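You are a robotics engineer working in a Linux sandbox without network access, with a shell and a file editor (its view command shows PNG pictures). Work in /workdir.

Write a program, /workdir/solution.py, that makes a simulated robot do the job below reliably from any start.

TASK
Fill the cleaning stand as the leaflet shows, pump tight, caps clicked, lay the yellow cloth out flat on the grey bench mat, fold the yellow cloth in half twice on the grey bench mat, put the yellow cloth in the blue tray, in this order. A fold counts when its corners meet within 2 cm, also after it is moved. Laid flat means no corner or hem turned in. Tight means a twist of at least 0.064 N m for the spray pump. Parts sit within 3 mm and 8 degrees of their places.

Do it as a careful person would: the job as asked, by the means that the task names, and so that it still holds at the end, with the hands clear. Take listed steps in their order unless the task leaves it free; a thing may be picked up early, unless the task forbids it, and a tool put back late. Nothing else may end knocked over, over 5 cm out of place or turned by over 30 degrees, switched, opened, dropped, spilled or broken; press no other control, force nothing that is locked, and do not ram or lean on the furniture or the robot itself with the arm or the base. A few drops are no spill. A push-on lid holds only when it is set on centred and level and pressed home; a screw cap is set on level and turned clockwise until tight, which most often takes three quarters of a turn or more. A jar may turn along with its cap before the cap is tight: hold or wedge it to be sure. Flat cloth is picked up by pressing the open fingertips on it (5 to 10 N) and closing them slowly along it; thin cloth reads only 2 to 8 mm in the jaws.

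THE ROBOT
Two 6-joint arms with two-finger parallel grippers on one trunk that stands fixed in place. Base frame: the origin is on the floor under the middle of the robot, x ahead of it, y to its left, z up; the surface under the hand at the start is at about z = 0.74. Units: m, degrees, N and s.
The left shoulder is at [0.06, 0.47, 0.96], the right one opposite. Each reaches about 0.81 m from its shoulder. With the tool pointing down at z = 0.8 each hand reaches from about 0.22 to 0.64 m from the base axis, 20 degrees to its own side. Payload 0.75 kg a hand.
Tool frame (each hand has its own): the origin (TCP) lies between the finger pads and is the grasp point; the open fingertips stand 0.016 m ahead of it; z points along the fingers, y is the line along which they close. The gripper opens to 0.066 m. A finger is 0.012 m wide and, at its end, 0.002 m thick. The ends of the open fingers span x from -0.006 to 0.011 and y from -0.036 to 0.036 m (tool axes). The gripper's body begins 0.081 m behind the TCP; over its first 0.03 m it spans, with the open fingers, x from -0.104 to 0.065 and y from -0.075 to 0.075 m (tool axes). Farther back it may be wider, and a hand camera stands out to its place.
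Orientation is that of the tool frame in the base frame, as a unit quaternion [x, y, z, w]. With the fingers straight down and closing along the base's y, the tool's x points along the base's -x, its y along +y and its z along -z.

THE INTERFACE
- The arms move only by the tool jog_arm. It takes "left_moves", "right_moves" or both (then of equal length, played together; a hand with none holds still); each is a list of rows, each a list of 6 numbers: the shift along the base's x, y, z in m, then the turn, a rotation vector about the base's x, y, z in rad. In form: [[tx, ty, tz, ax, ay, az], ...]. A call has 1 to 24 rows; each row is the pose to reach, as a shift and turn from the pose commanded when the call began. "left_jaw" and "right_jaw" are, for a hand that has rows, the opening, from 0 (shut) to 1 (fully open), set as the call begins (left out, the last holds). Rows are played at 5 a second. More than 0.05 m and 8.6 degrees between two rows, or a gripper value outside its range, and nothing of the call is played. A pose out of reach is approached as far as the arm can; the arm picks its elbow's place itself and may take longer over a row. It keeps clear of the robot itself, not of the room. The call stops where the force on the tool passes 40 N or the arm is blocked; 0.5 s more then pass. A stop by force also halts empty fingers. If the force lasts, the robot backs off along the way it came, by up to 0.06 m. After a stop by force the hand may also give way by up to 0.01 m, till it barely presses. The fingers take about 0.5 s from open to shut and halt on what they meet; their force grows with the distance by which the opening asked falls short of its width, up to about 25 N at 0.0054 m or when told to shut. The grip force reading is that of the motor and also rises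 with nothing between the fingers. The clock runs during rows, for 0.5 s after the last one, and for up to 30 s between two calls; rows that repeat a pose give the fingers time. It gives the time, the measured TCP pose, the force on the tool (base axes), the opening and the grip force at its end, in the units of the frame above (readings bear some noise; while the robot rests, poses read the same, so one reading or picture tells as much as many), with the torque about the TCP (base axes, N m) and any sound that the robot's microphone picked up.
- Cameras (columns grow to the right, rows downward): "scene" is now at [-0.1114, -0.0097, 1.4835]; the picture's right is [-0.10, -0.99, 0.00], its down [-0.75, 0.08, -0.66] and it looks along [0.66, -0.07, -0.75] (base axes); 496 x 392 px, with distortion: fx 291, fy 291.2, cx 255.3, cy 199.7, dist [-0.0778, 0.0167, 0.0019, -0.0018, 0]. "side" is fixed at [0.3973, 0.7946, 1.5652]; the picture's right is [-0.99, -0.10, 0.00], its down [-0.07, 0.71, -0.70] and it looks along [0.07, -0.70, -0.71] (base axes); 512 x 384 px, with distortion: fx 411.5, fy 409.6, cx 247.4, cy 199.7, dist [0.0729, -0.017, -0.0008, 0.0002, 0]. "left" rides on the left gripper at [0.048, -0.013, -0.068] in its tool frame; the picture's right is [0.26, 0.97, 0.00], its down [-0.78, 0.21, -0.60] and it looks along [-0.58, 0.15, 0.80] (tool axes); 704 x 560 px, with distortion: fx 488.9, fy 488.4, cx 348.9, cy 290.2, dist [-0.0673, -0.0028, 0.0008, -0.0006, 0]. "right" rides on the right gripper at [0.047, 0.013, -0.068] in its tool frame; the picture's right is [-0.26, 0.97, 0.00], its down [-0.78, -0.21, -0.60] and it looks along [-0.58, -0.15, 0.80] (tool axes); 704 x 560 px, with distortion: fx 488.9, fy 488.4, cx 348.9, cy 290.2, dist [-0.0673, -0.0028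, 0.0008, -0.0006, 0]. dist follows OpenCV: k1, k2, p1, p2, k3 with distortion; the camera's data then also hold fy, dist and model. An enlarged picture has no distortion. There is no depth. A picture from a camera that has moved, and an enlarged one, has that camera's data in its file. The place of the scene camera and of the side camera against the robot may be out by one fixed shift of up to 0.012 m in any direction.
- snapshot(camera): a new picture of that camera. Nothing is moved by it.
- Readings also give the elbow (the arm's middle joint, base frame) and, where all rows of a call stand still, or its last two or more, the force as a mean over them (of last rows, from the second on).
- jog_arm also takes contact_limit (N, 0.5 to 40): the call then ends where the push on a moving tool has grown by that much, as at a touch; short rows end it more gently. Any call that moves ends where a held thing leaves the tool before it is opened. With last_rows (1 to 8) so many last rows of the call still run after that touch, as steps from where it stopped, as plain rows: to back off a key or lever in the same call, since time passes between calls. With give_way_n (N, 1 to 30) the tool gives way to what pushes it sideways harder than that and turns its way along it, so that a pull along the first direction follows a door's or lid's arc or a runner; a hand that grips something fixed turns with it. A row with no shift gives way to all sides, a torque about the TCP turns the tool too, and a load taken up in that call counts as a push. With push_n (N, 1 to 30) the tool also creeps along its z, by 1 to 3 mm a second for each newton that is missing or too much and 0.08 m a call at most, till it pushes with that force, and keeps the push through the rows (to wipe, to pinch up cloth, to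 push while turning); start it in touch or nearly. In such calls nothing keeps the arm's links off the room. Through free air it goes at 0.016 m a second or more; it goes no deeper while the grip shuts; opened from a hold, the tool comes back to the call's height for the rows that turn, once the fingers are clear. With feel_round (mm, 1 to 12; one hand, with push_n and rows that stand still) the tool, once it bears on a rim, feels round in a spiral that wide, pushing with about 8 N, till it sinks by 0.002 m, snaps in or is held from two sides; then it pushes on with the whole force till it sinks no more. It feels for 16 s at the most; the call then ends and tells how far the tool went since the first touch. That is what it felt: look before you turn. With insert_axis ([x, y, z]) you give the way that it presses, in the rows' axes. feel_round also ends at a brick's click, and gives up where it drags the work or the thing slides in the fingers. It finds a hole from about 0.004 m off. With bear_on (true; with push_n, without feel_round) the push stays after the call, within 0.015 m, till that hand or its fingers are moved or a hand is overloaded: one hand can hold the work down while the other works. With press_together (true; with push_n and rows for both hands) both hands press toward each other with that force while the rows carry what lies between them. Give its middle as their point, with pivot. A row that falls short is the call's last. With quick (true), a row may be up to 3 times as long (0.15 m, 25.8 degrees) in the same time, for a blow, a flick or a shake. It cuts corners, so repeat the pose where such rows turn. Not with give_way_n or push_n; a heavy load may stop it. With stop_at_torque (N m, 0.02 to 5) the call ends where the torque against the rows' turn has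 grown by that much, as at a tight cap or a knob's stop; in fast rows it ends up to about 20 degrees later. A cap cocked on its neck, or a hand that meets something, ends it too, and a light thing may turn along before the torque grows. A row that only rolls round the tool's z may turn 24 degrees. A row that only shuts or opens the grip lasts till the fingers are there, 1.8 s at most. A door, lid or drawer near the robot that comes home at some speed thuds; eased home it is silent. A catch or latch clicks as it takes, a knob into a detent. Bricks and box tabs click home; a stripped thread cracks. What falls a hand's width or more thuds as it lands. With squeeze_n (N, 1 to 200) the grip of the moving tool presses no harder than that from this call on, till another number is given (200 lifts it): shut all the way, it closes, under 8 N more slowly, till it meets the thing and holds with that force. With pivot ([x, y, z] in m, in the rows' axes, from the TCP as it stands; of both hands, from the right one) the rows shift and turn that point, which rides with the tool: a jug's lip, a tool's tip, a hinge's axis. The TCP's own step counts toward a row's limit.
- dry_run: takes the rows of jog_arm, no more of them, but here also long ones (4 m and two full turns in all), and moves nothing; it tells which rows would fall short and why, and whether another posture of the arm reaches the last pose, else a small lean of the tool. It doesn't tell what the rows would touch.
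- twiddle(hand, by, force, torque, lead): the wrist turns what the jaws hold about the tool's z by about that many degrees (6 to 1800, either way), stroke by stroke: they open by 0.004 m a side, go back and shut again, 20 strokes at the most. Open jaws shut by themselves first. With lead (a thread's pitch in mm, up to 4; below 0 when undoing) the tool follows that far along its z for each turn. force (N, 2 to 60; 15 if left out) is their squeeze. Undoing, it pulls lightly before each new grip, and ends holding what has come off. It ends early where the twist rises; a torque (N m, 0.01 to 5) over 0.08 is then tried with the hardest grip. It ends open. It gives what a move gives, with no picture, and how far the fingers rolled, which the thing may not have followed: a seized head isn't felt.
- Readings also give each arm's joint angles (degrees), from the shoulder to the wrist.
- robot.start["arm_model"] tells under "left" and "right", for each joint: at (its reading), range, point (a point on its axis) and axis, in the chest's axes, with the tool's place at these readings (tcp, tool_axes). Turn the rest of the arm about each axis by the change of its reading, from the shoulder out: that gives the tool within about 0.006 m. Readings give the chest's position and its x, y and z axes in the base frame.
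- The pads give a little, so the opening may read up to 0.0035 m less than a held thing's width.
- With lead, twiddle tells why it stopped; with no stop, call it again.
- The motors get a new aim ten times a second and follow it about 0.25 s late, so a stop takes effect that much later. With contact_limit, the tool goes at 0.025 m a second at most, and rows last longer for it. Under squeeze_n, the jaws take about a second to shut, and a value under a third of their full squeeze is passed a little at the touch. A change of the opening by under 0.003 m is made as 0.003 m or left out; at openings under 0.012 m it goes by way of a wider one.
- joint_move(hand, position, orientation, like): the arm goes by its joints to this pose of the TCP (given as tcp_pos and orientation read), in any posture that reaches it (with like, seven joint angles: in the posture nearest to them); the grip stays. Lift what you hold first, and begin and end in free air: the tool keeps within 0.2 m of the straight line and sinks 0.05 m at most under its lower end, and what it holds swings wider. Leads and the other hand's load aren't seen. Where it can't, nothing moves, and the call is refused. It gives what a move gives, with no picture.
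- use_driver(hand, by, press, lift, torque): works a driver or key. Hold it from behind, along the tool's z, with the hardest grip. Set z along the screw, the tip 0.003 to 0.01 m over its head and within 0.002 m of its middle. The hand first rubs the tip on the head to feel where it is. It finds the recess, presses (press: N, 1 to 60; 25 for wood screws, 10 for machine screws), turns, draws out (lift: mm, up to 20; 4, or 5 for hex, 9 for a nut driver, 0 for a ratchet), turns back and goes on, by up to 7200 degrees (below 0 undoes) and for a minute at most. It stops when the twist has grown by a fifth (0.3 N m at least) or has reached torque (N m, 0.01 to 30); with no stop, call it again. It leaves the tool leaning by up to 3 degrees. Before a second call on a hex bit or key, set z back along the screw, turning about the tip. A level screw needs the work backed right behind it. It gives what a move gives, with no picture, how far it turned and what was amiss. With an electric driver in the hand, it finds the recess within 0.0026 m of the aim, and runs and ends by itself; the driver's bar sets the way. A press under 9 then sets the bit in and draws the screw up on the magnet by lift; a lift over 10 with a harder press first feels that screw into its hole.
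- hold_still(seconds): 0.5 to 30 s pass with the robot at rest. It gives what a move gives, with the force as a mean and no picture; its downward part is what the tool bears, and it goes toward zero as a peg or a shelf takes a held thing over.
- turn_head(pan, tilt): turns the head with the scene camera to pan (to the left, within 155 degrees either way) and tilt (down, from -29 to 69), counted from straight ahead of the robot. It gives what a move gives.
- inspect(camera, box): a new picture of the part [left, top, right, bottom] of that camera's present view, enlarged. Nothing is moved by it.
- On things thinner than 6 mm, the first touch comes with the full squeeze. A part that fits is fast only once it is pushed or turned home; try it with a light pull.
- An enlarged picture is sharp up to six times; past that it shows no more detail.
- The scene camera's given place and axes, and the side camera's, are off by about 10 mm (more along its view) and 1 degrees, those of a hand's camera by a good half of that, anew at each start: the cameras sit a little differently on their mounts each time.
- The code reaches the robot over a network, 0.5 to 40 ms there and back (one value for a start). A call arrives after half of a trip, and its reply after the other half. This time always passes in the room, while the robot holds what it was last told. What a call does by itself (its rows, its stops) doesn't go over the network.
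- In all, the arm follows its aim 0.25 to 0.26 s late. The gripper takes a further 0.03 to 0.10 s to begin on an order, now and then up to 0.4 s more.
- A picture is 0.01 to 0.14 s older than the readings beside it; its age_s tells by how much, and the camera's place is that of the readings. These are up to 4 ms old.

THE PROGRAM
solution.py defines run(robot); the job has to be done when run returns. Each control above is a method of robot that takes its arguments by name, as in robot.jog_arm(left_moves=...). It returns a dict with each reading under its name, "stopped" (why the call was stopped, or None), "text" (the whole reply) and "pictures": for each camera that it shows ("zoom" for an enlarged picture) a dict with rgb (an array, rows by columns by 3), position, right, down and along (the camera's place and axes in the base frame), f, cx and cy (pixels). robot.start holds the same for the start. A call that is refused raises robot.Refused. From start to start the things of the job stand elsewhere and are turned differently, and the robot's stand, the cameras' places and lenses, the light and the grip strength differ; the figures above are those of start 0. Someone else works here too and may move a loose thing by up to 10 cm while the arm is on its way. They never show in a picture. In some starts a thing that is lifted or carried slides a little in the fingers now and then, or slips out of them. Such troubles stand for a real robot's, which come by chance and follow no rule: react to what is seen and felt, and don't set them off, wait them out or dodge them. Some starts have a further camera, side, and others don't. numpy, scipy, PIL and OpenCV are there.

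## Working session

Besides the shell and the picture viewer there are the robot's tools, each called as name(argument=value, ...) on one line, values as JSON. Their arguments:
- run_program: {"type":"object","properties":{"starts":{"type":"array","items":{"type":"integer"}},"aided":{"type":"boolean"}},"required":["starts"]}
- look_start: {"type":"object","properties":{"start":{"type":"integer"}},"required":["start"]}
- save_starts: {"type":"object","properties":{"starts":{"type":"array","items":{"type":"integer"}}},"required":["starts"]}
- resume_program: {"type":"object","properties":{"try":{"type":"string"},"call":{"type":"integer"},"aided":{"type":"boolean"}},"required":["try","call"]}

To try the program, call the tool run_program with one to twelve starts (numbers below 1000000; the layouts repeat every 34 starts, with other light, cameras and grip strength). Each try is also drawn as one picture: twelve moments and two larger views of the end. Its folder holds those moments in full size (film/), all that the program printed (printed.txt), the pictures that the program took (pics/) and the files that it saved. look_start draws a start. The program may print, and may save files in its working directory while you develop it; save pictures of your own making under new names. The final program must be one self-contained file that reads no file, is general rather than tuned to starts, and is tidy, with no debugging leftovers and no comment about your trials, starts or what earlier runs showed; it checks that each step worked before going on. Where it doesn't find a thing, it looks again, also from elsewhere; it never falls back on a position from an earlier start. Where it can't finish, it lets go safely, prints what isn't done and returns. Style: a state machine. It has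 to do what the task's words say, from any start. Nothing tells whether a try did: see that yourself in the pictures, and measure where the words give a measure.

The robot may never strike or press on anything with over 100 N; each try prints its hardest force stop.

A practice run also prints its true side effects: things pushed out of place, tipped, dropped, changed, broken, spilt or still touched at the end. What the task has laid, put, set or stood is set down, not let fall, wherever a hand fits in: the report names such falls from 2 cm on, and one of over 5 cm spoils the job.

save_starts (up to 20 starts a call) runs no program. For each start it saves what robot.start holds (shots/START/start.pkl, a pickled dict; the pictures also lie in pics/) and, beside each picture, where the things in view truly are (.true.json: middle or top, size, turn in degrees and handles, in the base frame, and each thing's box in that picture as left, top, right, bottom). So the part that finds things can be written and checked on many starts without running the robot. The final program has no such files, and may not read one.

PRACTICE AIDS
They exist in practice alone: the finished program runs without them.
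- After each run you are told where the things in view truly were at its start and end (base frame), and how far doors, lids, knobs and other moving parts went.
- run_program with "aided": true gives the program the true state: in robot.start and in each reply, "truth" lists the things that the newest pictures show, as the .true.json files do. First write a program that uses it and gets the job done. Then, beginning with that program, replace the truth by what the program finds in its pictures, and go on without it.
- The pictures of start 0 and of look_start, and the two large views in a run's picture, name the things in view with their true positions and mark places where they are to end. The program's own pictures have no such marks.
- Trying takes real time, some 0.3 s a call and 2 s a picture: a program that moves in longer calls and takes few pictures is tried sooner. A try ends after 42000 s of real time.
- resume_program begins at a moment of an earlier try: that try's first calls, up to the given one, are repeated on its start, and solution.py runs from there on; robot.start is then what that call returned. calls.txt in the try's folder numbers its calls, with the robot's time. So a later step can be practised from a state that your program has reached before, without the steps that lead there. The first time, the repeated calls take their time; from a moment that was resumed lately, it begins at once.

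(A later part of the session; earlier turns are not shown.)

```bash
cd /workdir; cat parts/p75_stand.py
```

```text
# ---------------------------------------------------------------- filling the stand

CLICK_FORCES = range(9, 76, 6)
COLLAR_GRIP, COLLAR_SQUEEZE = (0.0645, 0.014, 0.002), 16
STROKE_STEP, TURN_BETWEEN_LOOKS = 8 * DEG, 300 * DEG
THREAD_TRAVEL, BOTTLE_PLAY = 0.0035, 0.006
TIGHT_TWIST, STUCK_STROKES = 0.14, 2  # the twist as the wrist reads it, with its own friction
NUDGES = np.array([[0, 0, 0]] * 3 + [[1, 1, 0], [-1, -1, 0], [1, -1, 0], [-1, 1, 0]]) * 1.4 * MM


class Fitter(Mover):
    """Picks the parts up and mounts them."""

    def __init__(self, bench):
        super().__init__(bench)
        self.hand, self.load, self.origin = "left", None, None
        self.wedge, self.thread_started, self.stuck = 9, False, 0.0

    @property
    def arm(self):
        return self.cell.arms[self.hand]

    def use(self, hand):
        self.park(set(HANDS) - {hand})
        self.hand = hand

    def glide(self, *legs):
        """Go straight from pose to pose; each leg is a pose and the length of the rows that lead to it."""
        starts = [self.arm.pose] + [pose for pose, _ in legs]
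        self.cell.follow({self.hand: [pose for start, (end, step) in zip(starts, legs)
                                      for pose in straight(self.hand, start, end, step)]})

    def plan(self, name):
        """The next transfer of a part, and whether it leads to the part's seat."""
        start, end = self.bench.things[name].pose, Pose(self.bench.seat(name).p, np.eye(3))
        direct = self.planner.transfer(name, start, end, entry_of(name))
        if direct and direct.cost < 90:
            return direct, True
        relay = self.planner.relay(name, start, end, entry_of(name))
        if not direct and not relay:
            raise Trouble(f"no grip on the {name} is within reach")
        return (relay, False) if relay and (not direct or relay.cost < direct.cost) else (direct, True)

    def hover_over(self, grip, tool, gap):
        """Go near a part with open fingers, and look whether and exactly where it is; returns the tool pose to suit."""
        name = grip.name
        thing = self.bench.things[name]
        before = thing.pose
        self.travel({self.hand: tool * HOVER}, grip.opening(gap))
        views, others = [self.cell.view(self.hand)], self.bench.others(name)
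        found, seated = Thing(thing.shape, before), self.bench.is_by_seat(name)
        edges = fit_edges(found, views, wobble(1.5 * MM, 1.5 * MM, 2 * DEG), others) if seated else home_in(found, views, others)
        if seated and edges < 0.55:
            found, edges = self.bench.on_seat(name, self.bench.seat(name), views)
        note("  hover", name, edges, before.offset_to(found.pose)[:3] * 1e3)
        if edges < (0.35 if seated else 0.52):
            self.bench.forget(name)
            raise Trouble(f"the {name} is not where it was")
        thing.pose = found.pose
        tool = (found.pose * before.inverse() * tool if is_lying(thing)
                else tool.shifted(found.point(grip.height) - before.world(UP * grip.height)))
        self.check_room(name, tool, -0.002)
        return tool

    def check_room(self, name, tool, least):
        base = [MOUNTS[name][0]] if MOUNTS[name][0] in PARTS else []
        if self.bench.arm_room(self.hand, tool, self.arm.width, [name] + base) < least:
            raise Trouble(f"the {name} needs another grip")

    def reach_round(self, grip, tool):
        """Bring the open fingers round a part."""
        self.glide((tool.toward(tool * HOVER, 0.25), 0.025), (tool, 0.008))
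        note("  at", self.arm.pose.offset_to(tool)[:3] * 1e3)
        if length(self.arm.pose.p - tool.p) > 0.007:
            raise Trouble(f"the fingers did not get round the {grip.name}")

    def close_on(self, grip, squeeze):
        opening = self.arm.width
        self.cell.grip({self.hand: 0}, 2, squeeze_n=squeeze)
        note("  width", self.arm.width * 1e3, grip.width * 1e3)
        if not 0.65 * grip.width < self.arm.width < grip.width + 0.004:
            self.let_go(opening)
            raise Trouble(f"the fingers did not close on the {grip.name}")

    def pick(self, transfer):
        grip = transfer.grip
        self.use(transfer.hand)
        self.reach_round(grip, self.hover_over(grip, transfer.pick.tool, transfer.pick.gap))
        self.close_on(grip, grip.part.squeeze)
        part = self.bench.things.pop(grip.name)
        axis = self.arm.pose.R.T @ part.pose.R[:, 2] * [1, 0, 1]
        middle = self.arm.pose.local(part.point(grip.height)) * [1, 0, 1]
        grip.held = Pose(middle - unit(axis) * grip.height, turn_between(grip.held.R[:, 2], axis) @ grip.held.R)
        self.load, self.origin = grip, part.pose
        self.glide((self.arm.pose.shifted(UP * 0.03), 0.012))
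        self.check_hold()

    def check_hold(self):
        grip = self.load
        if self.arm.width < grip.width * 0.4:
            self.load = None
            raise Trouble(f"the {grip.name} has slipped out of the fingers")

    def carry(self, goal):
        self.travel({self.hand: goal}, load=self.load)
        self.check_hold()

    def let_go(self, width):
        """Open the fingers and draw them back."""
        self.cell.grip({self.hand: width}, squeeze_n=200)
        self.load = None
        clear = self.arm.pose * HOVER
        self.glide((self.arm.pose.toward(clear, 0.3), 0.01), (clear, 0.025))
        if not self.arm.anchored:
            self.cell.anchor(self.hand, clear)

    def set_down(self, tool, place):
        """Put the load down at a place on the bench, with the tool about at that pose."""
        grip = self.load
        self.carry(tool.shifted(UP * 0.028))
        self.refit_load([self.cell.view(self.hand)])
        self.glide((self.tool_for(place).shifted(-UP * 0.002), 0.007))
        self.let_go(grip.opening(0.012))
        self.bench.things[grip.name] = Thing(grip.part.shape, place)
        if home_in(self.bench.things[grip.name], [self.cell.view(self.hand)], self.bench.others(grip.name)) < 0.45:
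            self.bench.forget(grip.name)
            raise Trouble(f"the {grip.name} did not stay where it was put")

    def put_back(self):
        """Put the load down where it was taken, or else on a free spot; if that has failed before, right below the hand."""
        grip, origin, self.origin = self.load, self.origin, None
        for place in [origin] + self.planner.free_places(grip.name) if origin else []:
            stance = self.planner.stance(self.hand, grip, place, LEAVING_GAPS, 0.03)
            if stance.tool:
                return self.set_down(stance.tool, place)
        drop = (self.arm.pose * grip.held).world(grip.part.skin)[:, 2].min() - TABLE
        path = straight(self.hand, self.arm.pose, self.arm.pose.shifted(-UP * drop), 0.007)
        self.cell.play({self.hand: self.arm.aims_along(path)}, contact_limit=20)
        self.let_go(grip.opening(0.012))

    def tool_for(self, place):
        """The tool pose, turned as little as may be, that holds the load's axis on that of the place."""
        held, tool = self.load.held, self.arm.pose
        R = turn_between(tool.R @ held.R[:, 2], place.R[:, 2]) @ tool.R
        return Pose(place.p - R @ held.p, R)

    def refit_load(self, views):
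        """Find how the part sits in the fingers now."""
        grip, held, tool, others = self.load, self.load.held, self.arm.pose, self.bench.others()
        thing, pivot = Thing(grip.part.held_shape, tool * held), tool.R @ held.R[:, 2] * grip.height
        x, y, z = tool.R.T
        freedom = twists([x * 1.5 * MM, y * 0.5 * MM, z * 1.5 * MM], [y * 2.5 * DEG, x * 0.7 * DEG, z * 0.7 * DEG], pivot)
        edges = fit_edges(thing, views, freedom, others)
        if edges < 0.6:
            other = Thing(thing.shape, tool * held)
            for step in (2.0, 1.0):
                steps = np.arange(-6, 7)[:, None] * step
                take_best(other, views, grid_of(twists(steps * x * MM), twists(steps * z * MM),
                                                twists(turns=steps * y * 2 * DEG, about=pivot)), others, step * MM)
            edges, thing = max((edges, thing), (fit_edges(other, views, freedom, others) - 0.03, other), key=lambda pair: pair[0])
        note("  in hand", edges, (tool.inverse() * thing.pose).p * 1e3 - held.p * 1e3,
             angle_between(thing.pose.R[:, 2], tool.R @ held.R[:, 2]) / DEG)
        if edges > 0.42:
            grip.held = tool.inverse() * thing.pose

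    def range_load(self, hand_view, head_view):
        """The hand's camera tells poorly how far off the load's foot is; the head's camera may tell it better."""
        tool, others = self.arm.pose, self.bench.others()
        first, second = (Thing(self.load.part.held_shape, tool * self.load.held) for _ in range(2))
        ray = unit(first.pose.p - hand_view.pose.p)
        side = unit(np.cross(ray, first.pose.p - head_view.pose.p))
        steps = np.arange(-5, 6)[:, None] * MM
        take_best(second, [head_view], grid_of(twists(steps * 0.8 * ray), twists(steps * 0.5 * side)), others)
        shares = [fit_edges(thing, [head_view], twists([ray * slack, side * slack / 2]), others, (1.2, 0.9))
                  for thing, slack in ((first, 0.1 * MM), (second, 1.5 * MM))]
        note("  ranged", np.round(shares, 2), (second.pose.p - first.pose.p) * 1e3)
        if shares[1] > max(0.55, shares[0] + 0.12):
            self.load.held = tool.inverse() * second.pose

    def sight_seat(self):
        """Look at the held part and its seat together; returns the seat as the hand's camera has it."""
        bench, name = self.bench, self.load.name
        base_name = MOUNTS[name][0]
        base = bench.things[base_name]
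        rim = seat_of(name, base).p + UP * entry_of(name)
        views = [self.cell.view(self.hand), self.cell.view("scene", rim + UP * 0.02, 0.07)]
        others = bench.others(base_name) + [Thing(PARTS[name].shape, self.arm.pose * self.load.held)]
        if base_name != "stand":
            note("  base", fit_edges(base, views, wobble(0.7 * MM, 0.5 * MM, 1 * DEG), others))
        near = Thing(base.shape, base.pose)
        near_edges = fit_edges(near, views[:1], twists(np.diag([1.5, 1.5, 0.5]) * MM), others)
        far = Thing(base.shape, near.pose)
        far_edges = fit_edges(far, views[1:], twists(views[1].pose.R.T[:2] * 2 * MM), others)
        note("  sight", near_edges, far_edges, (near.pose.p - base.pose.p) * 1e3, (far.pose.p - near.pose.p) * 1e3)
        if base_name == "stand" and max(near_edges, far_edges) < 0.4:
            raise Trouble("the stand is not where it was")
        views[1].pose = views[1].pose.shifted(near.pose.p - far.pose.p)
        self.refit_load(views)
        self.range_load(*views)
        return seat_of(name, near)

    def insert(self):
        """Lower the load into its seat; where it lands on the rim, lift it, look and try again."""
        entry = entry_of(self.load.name)
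        caught = max(entry - 0.0065, 0.003)
        self.cell.heard = ""
        for nudge in NUDGES:
            seat = self.sight_seat()
            goal = self.tool_for(Pose(seat.p + nudge, np.eye(3)))
            self.check_room(self.load.name, goal, -0.005)
            self.glide((goal.shifted(UP * (entry + 0.006)), 0.008), (goal.shifted(UP * caught), 0.004))
            note("  caught", goal.shifted(UP * caught).offset_to(self.arm.pose)[:3] * 1e3)
            if self.arm.pose.p[2] < goal.p[2] + caught + 0.0015:
                self.glide((goal.shifted(-UP * 0.0015), 0.005))
                note("  in", goal.offset_to(self.arm.pose)[:3] * 1e3)
                if self.arm.pose.p[2] < goal.p[2] + 0.006:
                    return seat
            self.glide((goal.shifted(UP * (entry + 0.014)), 0.008))
            self.check_hold()
        raise Trouble(f"the {self.load.name} does not go into its place")

    def press_home(self, name):
        """Press on the cap with the shut fingertips, harder and harder, till it clicks; returns whether it did."""
        cap, R = self.bench.things[name], self.arm.pose.R
        tips = np.concatenate(finger_pieces(0)[:2]) @ R.T
        weights = np.exp((tips[:, 2].min() - tips[:, 2]) / (0.7 * MM))
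        touch = Pose(cap.point(cap.shape.height) - weights @ tips / weights.sum(), R)
        self.travel({self.hand: touch.shifted(UP * 0.025)}, 0)
        self.cell.heard = ""
        self.glide((touch.shifted(UP * 0.008), 0.008), (touch.shifted(-UP * 0.001), 0.003))
        rest = self.arm.aim
        for force in CLICK_FORCES:
            if "snap" not in self.cell.heard and self.arm.anchored and self.arm.force[2] < 33:
                self.cell.play({self.hand: [rest + self.arm.pushing(-UP * force)] * 2})
                note("  press", force, (self.arm.pose.p - touch.p) * 1e3, self.arm.force)
        self.glide((self.arm.pose.shifted(UP * 0.02), 0.008))
        self.let_go(0.04)
        return "snap" in self.cell.heard

    def check_mount(self, name, seat):
        """Look whether the part sits in its place; if it leans or stands proud there, note how."""
        thing, edges = self.bench.on_seat(name, seat, [self.cell.view(self.hand)])
        note("  mounted", name, edges, (thing.pose.p - seat.p) * 1e3, angle_between(thing.pose.R[:, 2], UP) / DEG)
        if edges < 0.4:
            self.bench.forget(name)
            raise Trouble(f"the {name} is not in its place")
        self.bench.things[name] = thing
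        if not sits_right(name, thing, seat):
            self.bench.mounted.discard(name)
            raise Trouble(f"the {name} does not sit right")
        if name in HOLES:
            thing.pose.p[2] = seat.p[2]
        self.bench.mounted.add(name)

    def screwing_stroke(self):
        """A grip on the pump's collar from above, and the longest clockwise run of tool poses that is clear."""
        pump, best = self.bench.things["spray pump"], (0, None, None)
        for lean, bend in itertools.product((0, 8, 16, 24), (24, 16)):
            handicap = lean / 2 + 24 - bend
            if best[0] + handicap < 30:
                grip = Grip("spray pump", lean * DEG, *COLLAR_GRIP)
                tools = [Pose(pump.point(grip.height) - UP * grip.height, rot_z(-yaw)) * grip.held.inverse()
                         for yaw in np.arange(0, 2 * np.pi, STROKE_STEP)]
                clear = [all(within_reach("left", pose, bend * DEG) and self.bench.arm_room(
                    "left", pose, grip.opening(0.014), ["spray pump", "spray bottle"]) > 0.003
                    for pose in (tool, tool * HOVER)) for tool in tools]
                for fits, run in itertools.groupby(zip(clear * 2, tools * 2), key=lambda pair: pair[0]):
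                    run = [tool for _, tool in run]
                    if fits and len(run) > 7 and (len(run) - handicap > best[0] or not best[1]):
                        best = len(run) - handicap, grip, run
        if not best[1]:
            raise Trouble("the hand has no room to turn the pump")
        return best[1:]

    def wedging(self, aim):
        """How the wrist has to be led aside for one finger to jam the bottle in its hole."""
        side = unit(at_height(forward(self.hand, aim).R[:, 1], 0))
        wrist = jacobian(self.hand, aim)[:3, 3:5]
        lead = np.linalg.lstsq(wrist, side * BOTTLE_PLAY, rcond=None)[0] + COMPLIANCE[3:5] * (self.wedge * side @ wrist)
        return np.r_[0, 0, 0, lead, 0]

    def twist(self, tools):
        """Turn the held pump through these poses till it sticks; returns how many it went through.

        To start the thread, the pump is pressed down, and at first not wedged.
        """
        arm, starting, done, stiff, free = self.arm, not self.thread_started, 0, 0, False
        plain = np.array(arm.aims_along([tool.shifted(-UP * 0.002 * starting) for tool in tools]))
        plain += arm.pushing(-UP * 4) * starting
        aims = [aim + self.wedging(aim) * (ramp(k, 6, 12) if starting else 1) for k, aim in enumerate(plain)]
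        self.thread_started = True
        while done < len(aims) and stiff < 2:
            rows = aims[done:done + (2 if stiff else 3 if self.stuck else 5)]
            stopped = self.cell.play({self.hand: rows})
            if stopped or arm.width < 0.018:
                self.wedge *= 0.75 if stopped and "force" in stopped else 1
                self.stuck += stiff - 0.5 * (free and stiff)
                raise Trouble("the pump has slipped in the fingers")
            done += len(rows)
            twist = -arm.torque @ forward(self.hand, arm.q).R[:, 2]
            note("  twisted", done, "%.2f" % twist, tools[done - 1].offset_to(arm.pose)[:3] * 1e3, arm.force, arm.width)
            probe("twist")
            stiff = stiff + 1 if twist > TIGHT_TWIST else 0
            free = free or done > 3 and not stiff
        self.stuck = max(self.stuck + (stiff == 2) - 0.5 * free, 0)
        self.cell.play({self.hand: [plain[done - 1]]})
        return done

    def tighten(self):
        """Screw the pump on till stroke after stroke sticks, or it is time to look at it; returns whether they did.

        A stroke that sticks only after some way counts half: the pump may just have come home, or the bottle has turned along.
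        """
        self.use("left")
        grip, tools = self.screwing_stroke()
        first = self.hover_over(grip, tools[0], 0.014)
        tools = [tool.shifted(first.p - tools[0].p) for tool in tools]
        turned = 0
        while True:
            self.reach_round(grip, tools[0])
            self.close_on(grip, COLLAR_SQUEEZE)
            done = self.twist(tools)
            turned += done * STROKE_STEP
            if self.stuck >= STUCK_STROKES or turned > TURN_BETWEEN_LOOKS * (1 + self.stuck):
                self.let_go(grip.opening(0.014))
                return self.stuck >= STUCK_STROKES
            self.cell.grip({self.hand: grip.opening(0.014)})
            self.cell.follow({self.hand: [tool.toward(tool * HOVER, 0.2) for tool in tools[done - 1::-1]]})

    def screwed_down(self):
        """How far the pump has gone down the bottle's neck."""
        seat = self.bench.seat("spray pump")
        self.check_mount("spray pump", seat)
        return seat.p[2] - self.bench.things["spray pump"].pose.p[2]
```

```bash
cd /workdir; cat parts/p55_things.py parts/p70_plan.py
```

```text
# ---------------------------------------------------------------- the things of the job

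class Rest:
    """A way in which a thing may rest on the table, with the spots of colour that it then shows.

    A spot is (x, y, z, radius, colour) in mm, before the thing is turned to one of its yaws; the
    radius brings the spot round to the side that faces the camera. Blanks are spots just beside
    the thing, which lack its first colour.
    """

    def __init__(self, pose, spots, blanks, yaws=(0,)):
        self.pose, self.spots, self.yaws = pose, spots, np.array(yaws) * DEG
        self.blanks = [(x, y, *spots[0][2:]) for x, y in blanks]


def around(reach):
    return [(reach, 0), (-reach, 0), (0, reach), (0, -reach)]


def standing(shape, bands, foot=0):
    spots = [(0, 0, foot + z, radius, colour) for radius, z, colour in bands]
    return Rest(Pose(UP * foot * MM, np.eye(3)), spots, around(shape.radius / MM + 12))


def in_block(shape, bands):
    return standing(shape, bands, HOLE_FLOOR / MM)


def upside_down(shape, bands):
    return Rest(Pose(UP * shape.height, rot_y(np.pi)), standing(shape, bands).spots, around(shape.radius / MM + 12))


def lying(shape, bands, pitch=0):
    R = rot_y((90 + pitch) * DEG)
    lowest = (shape.profile[:, 1] * R[2, 2] - shape.profile[:, 0] * np.cos(pitch * DEG)).min()
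    pose = Pose([-bands[0][1] * MM, 0, -lowest], R)
    spots = [(*(pose.world(UP * z * MM) / MM), 0, colour) for _, z, colour in bands]
    return Rest(pose, spots, around(shape.radius / MM + 12)[2:], range(0, 360, 10))


def head_down(shape, bands):
    return lying(shape, bands, 4)


class Part:
    """A loose part: its shape, its bands of colour as (radius, height, colour), and its rests, the likeliest first.

    Each grip is (height on the part, distance ahead of the TCP) in mm; only the first serves for mounting it.
    Under its squeeze, a soft part keeps only a share of its width.
    """

    def __init__(self, shape, bands, rests, grips, squeeze, share=1.0):
        self.shape, self.bands, self.squeeze = shape, bands, squeeze
        self.held_shape = Squeezed(shape, share)
        self.rests = [rest(shape, bands) for rest in rests]
        self.grips = np.array(grips) * MM
        self.skin = shape.skin()


class Grip:
    """A hold on a part, with the fingers leaning off its axis; held is the part's pose in the tool's axes."""

    def __init__(self, name, lean, height, ahead, aside=0.003):
        self.name, self.part, self.height = name, PARTS[name], height
        self.width = 2 * self.part.shape.radius_at(height)
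        R = rot_y(np.pi + lean)
        self.held = Pose([aside, 0, ahead] - R[:, 2] * height, R)

    def opening(self, gap):
        return min(self.width + gap, JAW_SPAN)


HOLE_FLOOR = 4 * MM
PARTS = {
    "dust blower": Part(
        Turned([(14.3, 0), (14.8, 1), (14.8, 21.4), (20, 32.4), (22.8, 43.6), (21.8, 55.4), (15.6, 67.4),
                (6.4, 76.5), (5.4, 78.4), (4.7, 86.1), (2.4, 92.2), (1.6, 118)], [(5.4, 78.4)]),
        [(22, 48, "orange"), (14.8, 12, "orange"), (12, 70, "orange"), (4, 86, "dark")],
        (standing, lying), grips=[(46, 7)], squeeze=10, share=0.905),
    "dust brush": Part(
        Turned([(6.7, 0), (6.7, 84.4), (8.3, 99.4), (8, 106.2), (4.2, 110)], [(6.7, 70), (6.7, 84.4)]),
        [(6.7, 40, "red"), (6.7, 60, "red"), (8, 98, "dark")],
        (in_block, lying), grips=[(60, 6)], squeeze=18),
    "green cap": Part(
        Turned([(12.6, 0), (12.6, 15), (11.8, 16)], [(11.8, 16)], 1.5),
        [(0, 15, "green"), (12.6, 7, "green")],
        (standing, lying, upside_down), grips=[(9.5, 11)], squeeze=20),
    "blue cap": Part(
        Turned([(11, 0), (11, 19.1), (9.5, 21.5)], [(9.5, 21.5)], 1.5),
        [(0, 20, "blue"), (11, 9, "blue")],
        (standing, lying, upside_down), grips=[(12.5, 10)], squeeze=20),
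    "spray bottle": Part(
        Turned([(15.8, 0), (16.8, 1), (16.8, 61.2), (16.6, 63.6), (14.4, 68.4), (8.5, 71.8), (8.5, 81.6)],
               [(16.8, 25.4), (16.8, 59.2), (6.2, 81.6)]),
        [(16.8, 34, "navy"), (16.8, 52, "navy"), (13, 69, "white")],
        (standing, lying), grips=[(48, 5)], squeeze=15),
    "spray pump": Part(
        Turned([(1.3, 0), (1.3, 45), (3.6, 48.5), (3.6, 58.5), (11.2, 58.5), (11.2, 70.5), (9, 72), (9, 76),
                (6.6, 76.5), (6.6, 88.5)], spacing=1.5),
        [(11.2, 66, "black"), (11.2, 61, "black"), (6.6, 83, "white")],
        (head_down,), grips=[(64.5, 10), (84, 12.5)], squeeze=20),
    "swab tube": Part(
        Turned([(11.7, 0), (12.2, 0.7), (12.2, 66.8), (10.8, 67.8), (10.8, 75)], [(12.2, 29.2), (12.2, 59)]),
        [(0, 75, "white"), (12.2, 14, "dim")],
        (standing, lying), grips=[(52, 6)], squeeze=15),
}

# Where each part goes, in the leaflet's order: on what, how high on it, and the height of the rim that it passes.
MOUNTS = {"spray bottle": ("stand", 4, 26.5), "spray pump": ("spray bottle", 20, 81.6),
          "blue cap": ("spray pump", 71, 88.5), "dust brush": ("stand", 4, 26.5), "swab tube": ("stand", 4, 26.5),
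          "green cap": ("swab tube", 66.5, 75), "dust blower": ("stand", 4, 26.5)}
HOLES = {"spray bottle": (-62.3, 4.4, 17.5), "dust brush": (-14, 4.4, 7.2),
         "swab tube": (22, 4.4, 12.4), "dust blower": (68.2, 4.4, 15.3)}
UNTURNED = Pose(np.zeros(3), np.eye(3))
FIXTURES = {
    "stand": (Slab((200, 67, 26.5), 5, list(HOLES.values())),
              Rest(UNTURNED, [(x, y, 26, 0, "dark") for x in range(-90, 91, 36) for y in (-20, 0, 25)],
                   [(x, y) for x in (-80, 0, 80) for y in (-70, 45)] + [(x, y) for x in (-114, 114) for y in (-15, 15)],
                   range(-126, -53, 3))),
    "block": (Slab((110, 48, 24), 4),
              Rest(UNTURNED, [(x, y, 22, 0, "wood") for x in (-46, 0, 46) for y in (-16, 16)],
                   [(x, y) for x in (-40, 40) for y in (-50, 50)] + [(-70, 0), (70, 0)], range(-180, 0, 5))),
    "tray": (Tray((210, 210, 22), 14, spacing=6),
             Rest(UNTURNED, [(x, y, 14, 0, "blue") for x in (-88, 0, 88) for y in (-88, 0, 88)],
                  around(124), range(-45, 45, 5))),
}
POST = Turned([(11, 0), (11, 64)])
LEAFLET, LEAFLET_LEAN = Slab((282, 420, 4), 0, spacing=12), 20 * DEG


def seat_of(name, base):
    """The pose of a part that is mounted on its base."""
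    return base.pose * Pose(np.r_[HOLES.get(name, (0, 0))[:2], MOUNTS[name][1]] * MM, np.eye(3))


def entry_of(name):
    """How far a part goes in, from the rim to its seat."""
    return (MOUNTS[name][2] - MOUNTS[name][1]) * MM


def sits_right(name, thing, seat):
    """Whether the part is in its seat; the pump sits loosely, and may lean, till it is screwed on."""
    off = thing.point(entry_of(name)) - seat.world(UP * entry_of(name))
    slack, lean = (2, 25 * DEG) if name == "spray pump" else (1, 7 * DEG)
    return max(length(off[:2]) / 0.004, off[2] / 0.005) < slack and angle_between(thing.pose.R[:, 2], UP) < lean


def wobble(shift, rise, tilt):
    return twists(np.diag([shift, shift, rise]), np.eye(3)[:2] * tilt)


# ---------------------------------------------------------------- planning grips and routes

HOVER = Pose([0.018, 0, -0.06], np.eye(3))
PICKING_GAPS, LEAVING_GAPS = (0.02, 0.008), (0.009,)
LEAST_ROOM, GOOD_ROOM = 0.0005, 0.012


def posture_cost(hand, pose):
    """How awkward the arm's posture is, counted like degrees of lean."""
    q = inverse(hand, pose) / DEG
    return abs(q[5]) / 20 + abs(q[3]) / 8 + max(0, 36 - q[2]) * 0.7 + max(0, q[4] - 105)


def pulled_in(hand, pose):
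    """The pose, brought toward the shoulder if the arm falls short of it."""
    inward = unit((SHOULDER[hand] - pose.p) * [1, 1, 0])
    for shift in np.arange(0, 0.15, 0.005):
        if inverse(hand, pose.shifted(inward * shift))[2] > 20 * DEG:
            break
    return pose.shifted(inward * shift)


class Stance:
    """A tool pose round a part, with the gap that the open fingers leave, and what it costs."""

    def __init__(self, cost, tool=None, gap=0.0):
        self.cost, self.tool, self.gap = cost, tool, gap


class Transfer:
    """A way to take a part from one pose to another."""

    def __init__(self, cost, hand, grip, pick, place):
        self.cost, self.hand, self.grip, self.pick, self.place = cost + pick.cost + place.cost, hand, grip, pick, place


def grips_between(name, start, end, mounting):
    """The grips, with their costs, that may serve to take a part from one pose to the other."""
    part, upright = PARTS[name], [abs(pose.R[2, 2]) > 0.7 for pose in (start, end)]
    if all(upright):
        leans = [(abs(lean) * (1 if lean >= 0 else 1.5), lean) for lean in range(-40, 41, 5)]
    elif any(upright):
        leans = [(abs(size - 46) + 12 * (lean > 0), lean) for size in range(38, 71, 8) for lean in (-size, size)]
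    else:
        leans = [(abs(size - 90), lean) for size in (66, 90, 110) for lean in (-size, size)]
    grips = []
    for k, (height, ahead) in enumerate(part.grips[:1 if mounting else None]):
        if not all(upright):
            ahead = max(ahead, 0.018 - part.shape.radius_at(height))
        grips += [(cost + 15 * k, Grip(name, lean * DEG, height, ahead)) for cost, lean in leans]
    return sorted(grips, key=lambda pair: pair[0])


class Planner:
    """Finds grips and routes that the arms can reach and that keep clear of the things."""

    def __init__(self, bench):
        self.bench = bench

    def stance(self, hand, grip, pose, gaps, rise, worst=np.inf, base=None):
        """The best stance round the axis of a part at that pose, which has to go up or down by rise there."""
        if abs(pose.R[2, 2]) > 0.7:
            rolls = [(0, roll) for roll in np.arange(0, 360, 12) * DEG]
        else:
            upward = bearing(pose.R.T @ UP * np.sign(-grip.held.R[2, 0]))
            rolls = [(abs(off) * 0.7, upward + off * DEG) for off in (-30, -15, 0, 15, 30)]
        tools = [(cost, pose * Pose(np.zeros(3), rot_z(roll)) * grip.held.inverse()) for cost, roll in rolls]
        tools = [(cost + posture_cost(hand, tool), tool) for cost, tool in tools if tool.R[2, 2] < -0.3 and all(
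            within_reach(hand, near) for near in (tool, tool.shifted(UP * rise), tool * HOVER))]
        best, ignore = Stance(worst), [grip.name, base]
        for (cost, tool), gap in itertools.product(sorted(tools, key=lambda pair: pair[0]), gaps):
            cost += (gaps[0] - gap) / MM
            if cost < best.cost:
                room = GOOD_ROOM
                for near in (tool, tool.toward(tool * HOVER, 0.4), tool * HOVER, tool.shifted(UP * rise)):
                    room = room if room < LEAST_ROOM else min(room, self.bench.arm_room(hand, near, grip.opening(gap), ignore))
                cost += 30 * (1 - room / GOOD_ROOM) + 40 * (room < 0.003)
                if room >= LEAST_ROOM and cost < best.cost:
                    best = Stance(cost, tool, gap)
        return best

    def transfer(self, name, start, end, rise, worst=np.inf):
        """The best single transfer of a part between two poses, or None; it has a rise where it is mounted."""
        best, base = None, MOUNTS[name][0] if rise and MOUNTS[name][0] in PARTS else None
        for (cost, grip), hand in itertools.product(grips_between(name, start, end, rise > 0), HANDS):
            limit = (best.cost if best else worst) - cost
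            if limit > 0:
                place = self.stance(hand, grip, end, LEAVING_GAPS, rise + 0.025, limit, base)
                pick = place.tool and self.stance(hand, grip, start, PICKING_GAPS, 0.03, limit - place.cost)
                if pick and pick.tool:
                    best = Transfer(cost, hand, grip, pick, place)
        return best

    def free_places(self, name):
        """Poses in which a part may rest on a roomy spot that both hands reach, the nearest to the stand first."""
        bench, rest = self.bench, PARTS[name].rests[0 if name != "dust brush" else 1]
        cells = CELLS[::8, ::8][ndimage.binary_erosion(bench.mat & (bench.heap == 0), iterations=10)[::8, ::8]]
        cells = cells[(bench.room(cells + UP * 0.02, [name]) > 0.055) & (cells[:, 0] > 0.27)]
        far = np.max([length((cells - SHOULDER[hand])[:, :2]) for hand in HANDS], 0)
        spots = cells[np.argsort(far + 0.3 * length(cells - bench.things["stand"].pose.p))]
        return [Pose(spot, rot_z(yaw)) * rest.pose for spot in spots[:40:4] for yaw in rest.yaws[::4]]

    def relay(self, name, start, end, rise):
        """The first of two transfers by way of a free spot on the mat, or None."""
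        best = None
        for count, between in enumerate(self.free_places(name)):
            second = self.transfer(name, between, end, rise, best.cost if best else np.inf)
            first = second and self.transfer(name, start, between, 0, best.cost - second.cost if best else np.inf)
            if first:
                first.cost += second.cost
                best = first
            if best and best.cost < 70 + count and count >= 8:
                break
        return best

    def route(self, hand, start, goal, width, load=None, step=0.04):
        """Poses that go up as far as is needed, across, and down to the goal; load is the grip on a part."""
        cargo = load.held.world(load.part.skin) if load else np.zeros((0, 3))
        ignore, lowest = [load.name] if load else [], np.r_[cargo, finger_skin(width)]

        def room(pose):
            own = self.bench.arm_room(hand, pose, width, ignore)
            return min(own, self.bench.room(pose.world(cargo), ignore).min(), pose.world(cargo)[:, 2].min() - TABLE) if load else own

        at_ends = [min(room(pose), 0.016) - 0.003 for pose in (start, goal)]
        for level in np.arange(0.02, 0.3, 0.02):
            tops = [pulled_in(hand, pose.shifted(UP * max(0, TABLE + level - pose.world(lowest)[:, 2].min())))
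                    for pose in (start, goal)]
            if any(room(pose) < least for end, top, least in zip((start, goal), tops, at_ends)
                   for pose in straight(hand, end, top, 0.015)):
                continue
            for way in (straight, by_joints):
                probes = way(hand, *tops, 0.015)
                if all(within_reach(hand, pose, 10 * DEG) for pose in probes) and all(
                        room(pose) > min(0.016, *(least + 0.4 * length(pose.p - end.p) for end, least in zip((start, goal), at_ends)))
                        for pose in probes):
                    legs = [straight(hand, start, tops[0], 0.03), way(hand, *tops, step), straight(hand, tops[1], goal, 0.03)]
                    return [leg for leg, (a, b) in zip(legs, ((start, tops[0]), tops, (tops[1], goal)))
                            if leg is legs[1] or length(a.p - b.p) > 0.002]
        raise Trouble(f"the {hand} hand finds no clear route")
```

```bash
cd /workdir/runs; f(){ grep -v "swept\|press \|SHAPE" $1/notes.txt | sed -n "$2" | sed 's/np.float64//g;s/array//g' | cut -c1-200; }; f 017_start141 52,112p
```

```text
[75 92s]   TRUE twist Tz 0.01 lag 0.60 pump 106.0 bottle -67.0 rel 173.0 z 0.807 0.787 tilt 4 4
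[80 96s]   mounted spray pump 0.777027027027027 [-0.14 -0.21 -2.86] 0.5952505905899534
[80 96s]   screwed False 2.861655026668797
[80 96s]   TRUE spray pump ([0.549, 0.307, 0.806], 0, 103.0, [0.762, 0.85]) ([0.549, 0.307, 0.786], 0, -70.0, [0.745, 0.827])
[80 96s] STATE choose spray pump
[80 96s] STATE tighten spray pump
[84 108s]   hover spray pump 0.8496732026143791 [-1.1   0.12 -0.8 ]
[85 110s]   at [-0.12  1.57 -2.2 ]
[86 112s]   width 21.3 22.4
[87 114s]   twisted 5 0.08 [-4.38 -0.02  2.06] [-8.9  4.7  2.8] 0.0217
[88 114s]   TRUE twist Tz 0.11 lag 0.45 pump 72.0 bottle -70.0 rel 142.0 z 0.808 0.788 tilt 4 4
[89 115s]   twisted 10 0.09 [-4.36  1.4   2.08] [-2.8  1.4 -1.2] 0.0217
[90 115s]   TRUE twist Tz 0.11 lag 0.49 pump 30.0 bottle -69.0 rel 99.0 z 0.808 0.788 tilt 4 4
[91 117s]   twisted 15 0.04 [-3.84  1.77  1.49] [-11.1   0.9  -0.8] 0.0217
[92 117s]   TRUE twist Tz 0.04 lag 0.24 pump -12.0 bottle -68.0 rel 56.0 z 0.807 0.788 tilt 4 4
[93 118s]   twisted 20 0.11 [0.97 3.72 0.51] [-7.2 -1.5  3.8] 0.0216
[94 118s]   TRUE twist Tz 0.11 lag 0.52 pump -51.0 bottle -67.0 rel 16.0 z 0.806 0.787 tilt 3 3
[95 120s]   twisted 25 0.04 [ 5.85  0.45 -1.  ] [ 5.9 -5.4 11.4] 0.0217
[96 120s]   TRUE twist Tz 0.04 lag 0.66 pump -91.0 bottle -68.0 rel -23.0 z 0.806 0.787 tilt 4 4
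[97 122s]   twisted 30 0.02 [ 5.46 -1.97 -4.85] [-0.3 -1.9  9.5] 0.0217
[98 122s]   TRUE twist Tz 0.02 lag 0.28 pump -131.0 bottle -68.0 rel -63.0 z 0.805 0.787 tilt 4 4
[99 124s]   twisted 35 0.11 [ 3.64 -2.85 -4.93] [ 2.1 -0.1 -6.8] 0.0217
[100 124s]   TRUE twist Tz 0.1 lag 0.56 pump -169.0 bottle -68.0 rel -101.0 z 0.805 0.787 tilt 4 4
[101 125s]   twisted 40 0.01 [ 1.11 -2.52 -4.83] [ 4.4  0.6 -7.5] 0.0217
[102 125s]   TRUE twist Tz 0.02 lag 0.36 pump 151.0 bottle -71.0 rel -138.0 z 0.805 0.787 tilt 3 3
[103 126s]   twisted 42 0.00 [ 0.2  -2.77 -4.09] [11.3  0.9 -6.8] 0.0217
[104 126s]   TRUE twist Tz 0.02 lag 0.52 pump 135.0 bottle -87.0 rel -138.0 z 0.806 0.788 tilt 3 3
[109 130s]   mounted spray pump 0.17785234899328858 [-0.    0.22 -2.61] 0.27185313413163026
[109 130s] Trouble in tighten: the spray pump is not in its place.
[109 130s] STATE recover spray pump
[118 141s]   on seat spray pump 0.24342105263157895 0.33333334
[118 141s] STATE choose spray pump
[118 141s] STATE fetch spray pump
[118 141s] Trouble in fetch: no grip on the spray pump is within reach.
[118 141s] STATE recover spray pump
[121 141s] STATE choose spray pump
[121 141s] STATE fetch spray pump
[121 141s] Trouble in fetch: no grip on the spray pump is within reach.
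[121 141s] STATE recover spray pump
[124 141s] STATE choose spray pump
[124 141s] STATE fetch spray pump
[124 141s] Trouble in fetch: no grip on the spray pump is within reach.
[124 141s] STATE recover spray pump
[127 141s] STATE choose spray pump
[127 141s] STATE fetch spray pump
[127 141s] Trouble in fetch: no grip on the spray pump is within reach.
[127 141s] STATE recover spray pump
[130 141s] STATE choose spray pump
[130 141s] STATE fetch spray pump
[130 141s] Trouble in fetch: no grip on the spray pump is within reach.
[130 141s] STATE recover spray pump
[133 141s] STATE choose spray pump
[133 141s] STATE fetch spray pump
[133 141s] Trouble in fetch: no grip on the spray pump is within reach.
[133 141s] STATE recover spray pump
[136 141s] STATE choose spray pump
[136 141s] STATE fetch dust brush
[138 276s]   hover dust brush 0.9185185185185185 [-0.19  0.09  0.45]
[139 278s]   at [-0.46 -0.15  0.91]
[140 279s]   width 12.9 13.4
[141 280s] STATE mount dust brush
```

```bash
cd /workdir/runs; f(){ grep -v "TRUE twist\|swept\|press \|SHAPE" $1/notes.txt | sed -n "$2" | sed 's/np.float64//g;s/array//g' | cut -c1-220; }; f 017_start80 16,62p
```

```text
[39 52s] STATE choose spray bottle
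[39 52s] STATE fetch spray pump
[41 63s]   hover spray pump 0.7965367965367965 [ 1.11  1.32 -1.06]
[42 64s]   at [-0.16  0.22  0.1 ]
[43 66s]   width 14.8 13.2
[44 68s]   < jog_arm stopped in row 3 (left hand): the held thing left the tool; the commanded pose is now the measured one | stopped in row 3 (left hand): the held thing left the tool; the commanded pose is now the meas
[44 68s] Trouble in fetch: the move was stopped: stopped in row 3 (left hand): the held thing left the tool; the commanded pose is now the measured one.
[44 68s] STATE recover spray pump
[45 70s]   < jog_arm stopped in row 1 (left hand): the held thing left the tool; the commanded pose is now the measured one | stopped in row 1 (left hand): the held thing left the tool; the commanded pose is now the meas
[45 70s] Trouble in recover: the move was stopped: stopped in row 1 (left hand): the held thing left the tool; the commanded pose is now the measured one.
[45 70s] STATE recover spray pump
[57 82s]   on seat spray pump 0.22077922077922077 0.0
[57 82s] STATE choose spray pump
[57 82s] STATE fetch spray pump
[60 97s]   hover spray pump 0.7037037037037037 [-2.89 17.83  1.51]
[61 99s]   at [1.34 0.01 2.86]
[62 101s]   width 0.0 13.2
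[64 103s] Trouble in fetch: the fingers did not close on the spray pump.
[64 103s] STATE recover spray pump
[72 112s]   on seat spray pump 0.2077922077922078 0.0
[72 112s] STATE choose spray pump
[72 112s] STATE fetch spray pump
[75 127s]   hover spray pump 0.5555555555555556 [-2.35 17.2  13.6 ]
[76 129s]   at [ 0.37 -0.47  1.37]
[77 131s]   width 0.0 13.2
[79 134s] Trouble in fetch: the fingers did not close on the spray pump.
[79 134s] STATE recover spray pump
[87 142s]   on seat spray pump 0.21428571428571427 0.0
[87 142s] STATE choose spray pump
[87 142s] STATE fetch spray pump
[90 156s]   hover spray pump 0.6129032258064516 [-2.04 16.98 13.57]
[91 159s]   at [0.01 0.86 0.67]
[92 160s]   width 0.0 13.2
[94 163s] Trouble in fetch: the fingers did not close on the spray pump.
[94 163s] STATE recover spray pump
[102 171s]   on seat spray pump 0.2077922077922078 0.0
[102 171s] STATE choose spray pump
[102 171s] STATE fetch spray pump
[105 185s]   hover spray pump 0.43661971830985913 [-2.16 16.66  1.83]
[106 187s]   at [ 0.15 -0.33  1.96]
[107 189s]   width 0.0 13.2
[109 192s] Trouble in fetch: the fingers did not close on the spray pump.
[109 192s] STATE recover spray pump
[117 201s]   on seat spray pump 0.2077922077922078 0.0
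[117 201s] STATE choose spray pump
[117 201s] STATE fetch spray pump
[120 216s]   hover spray pump 0.5818181818181818 [-2.39 16.88  1.72]
```

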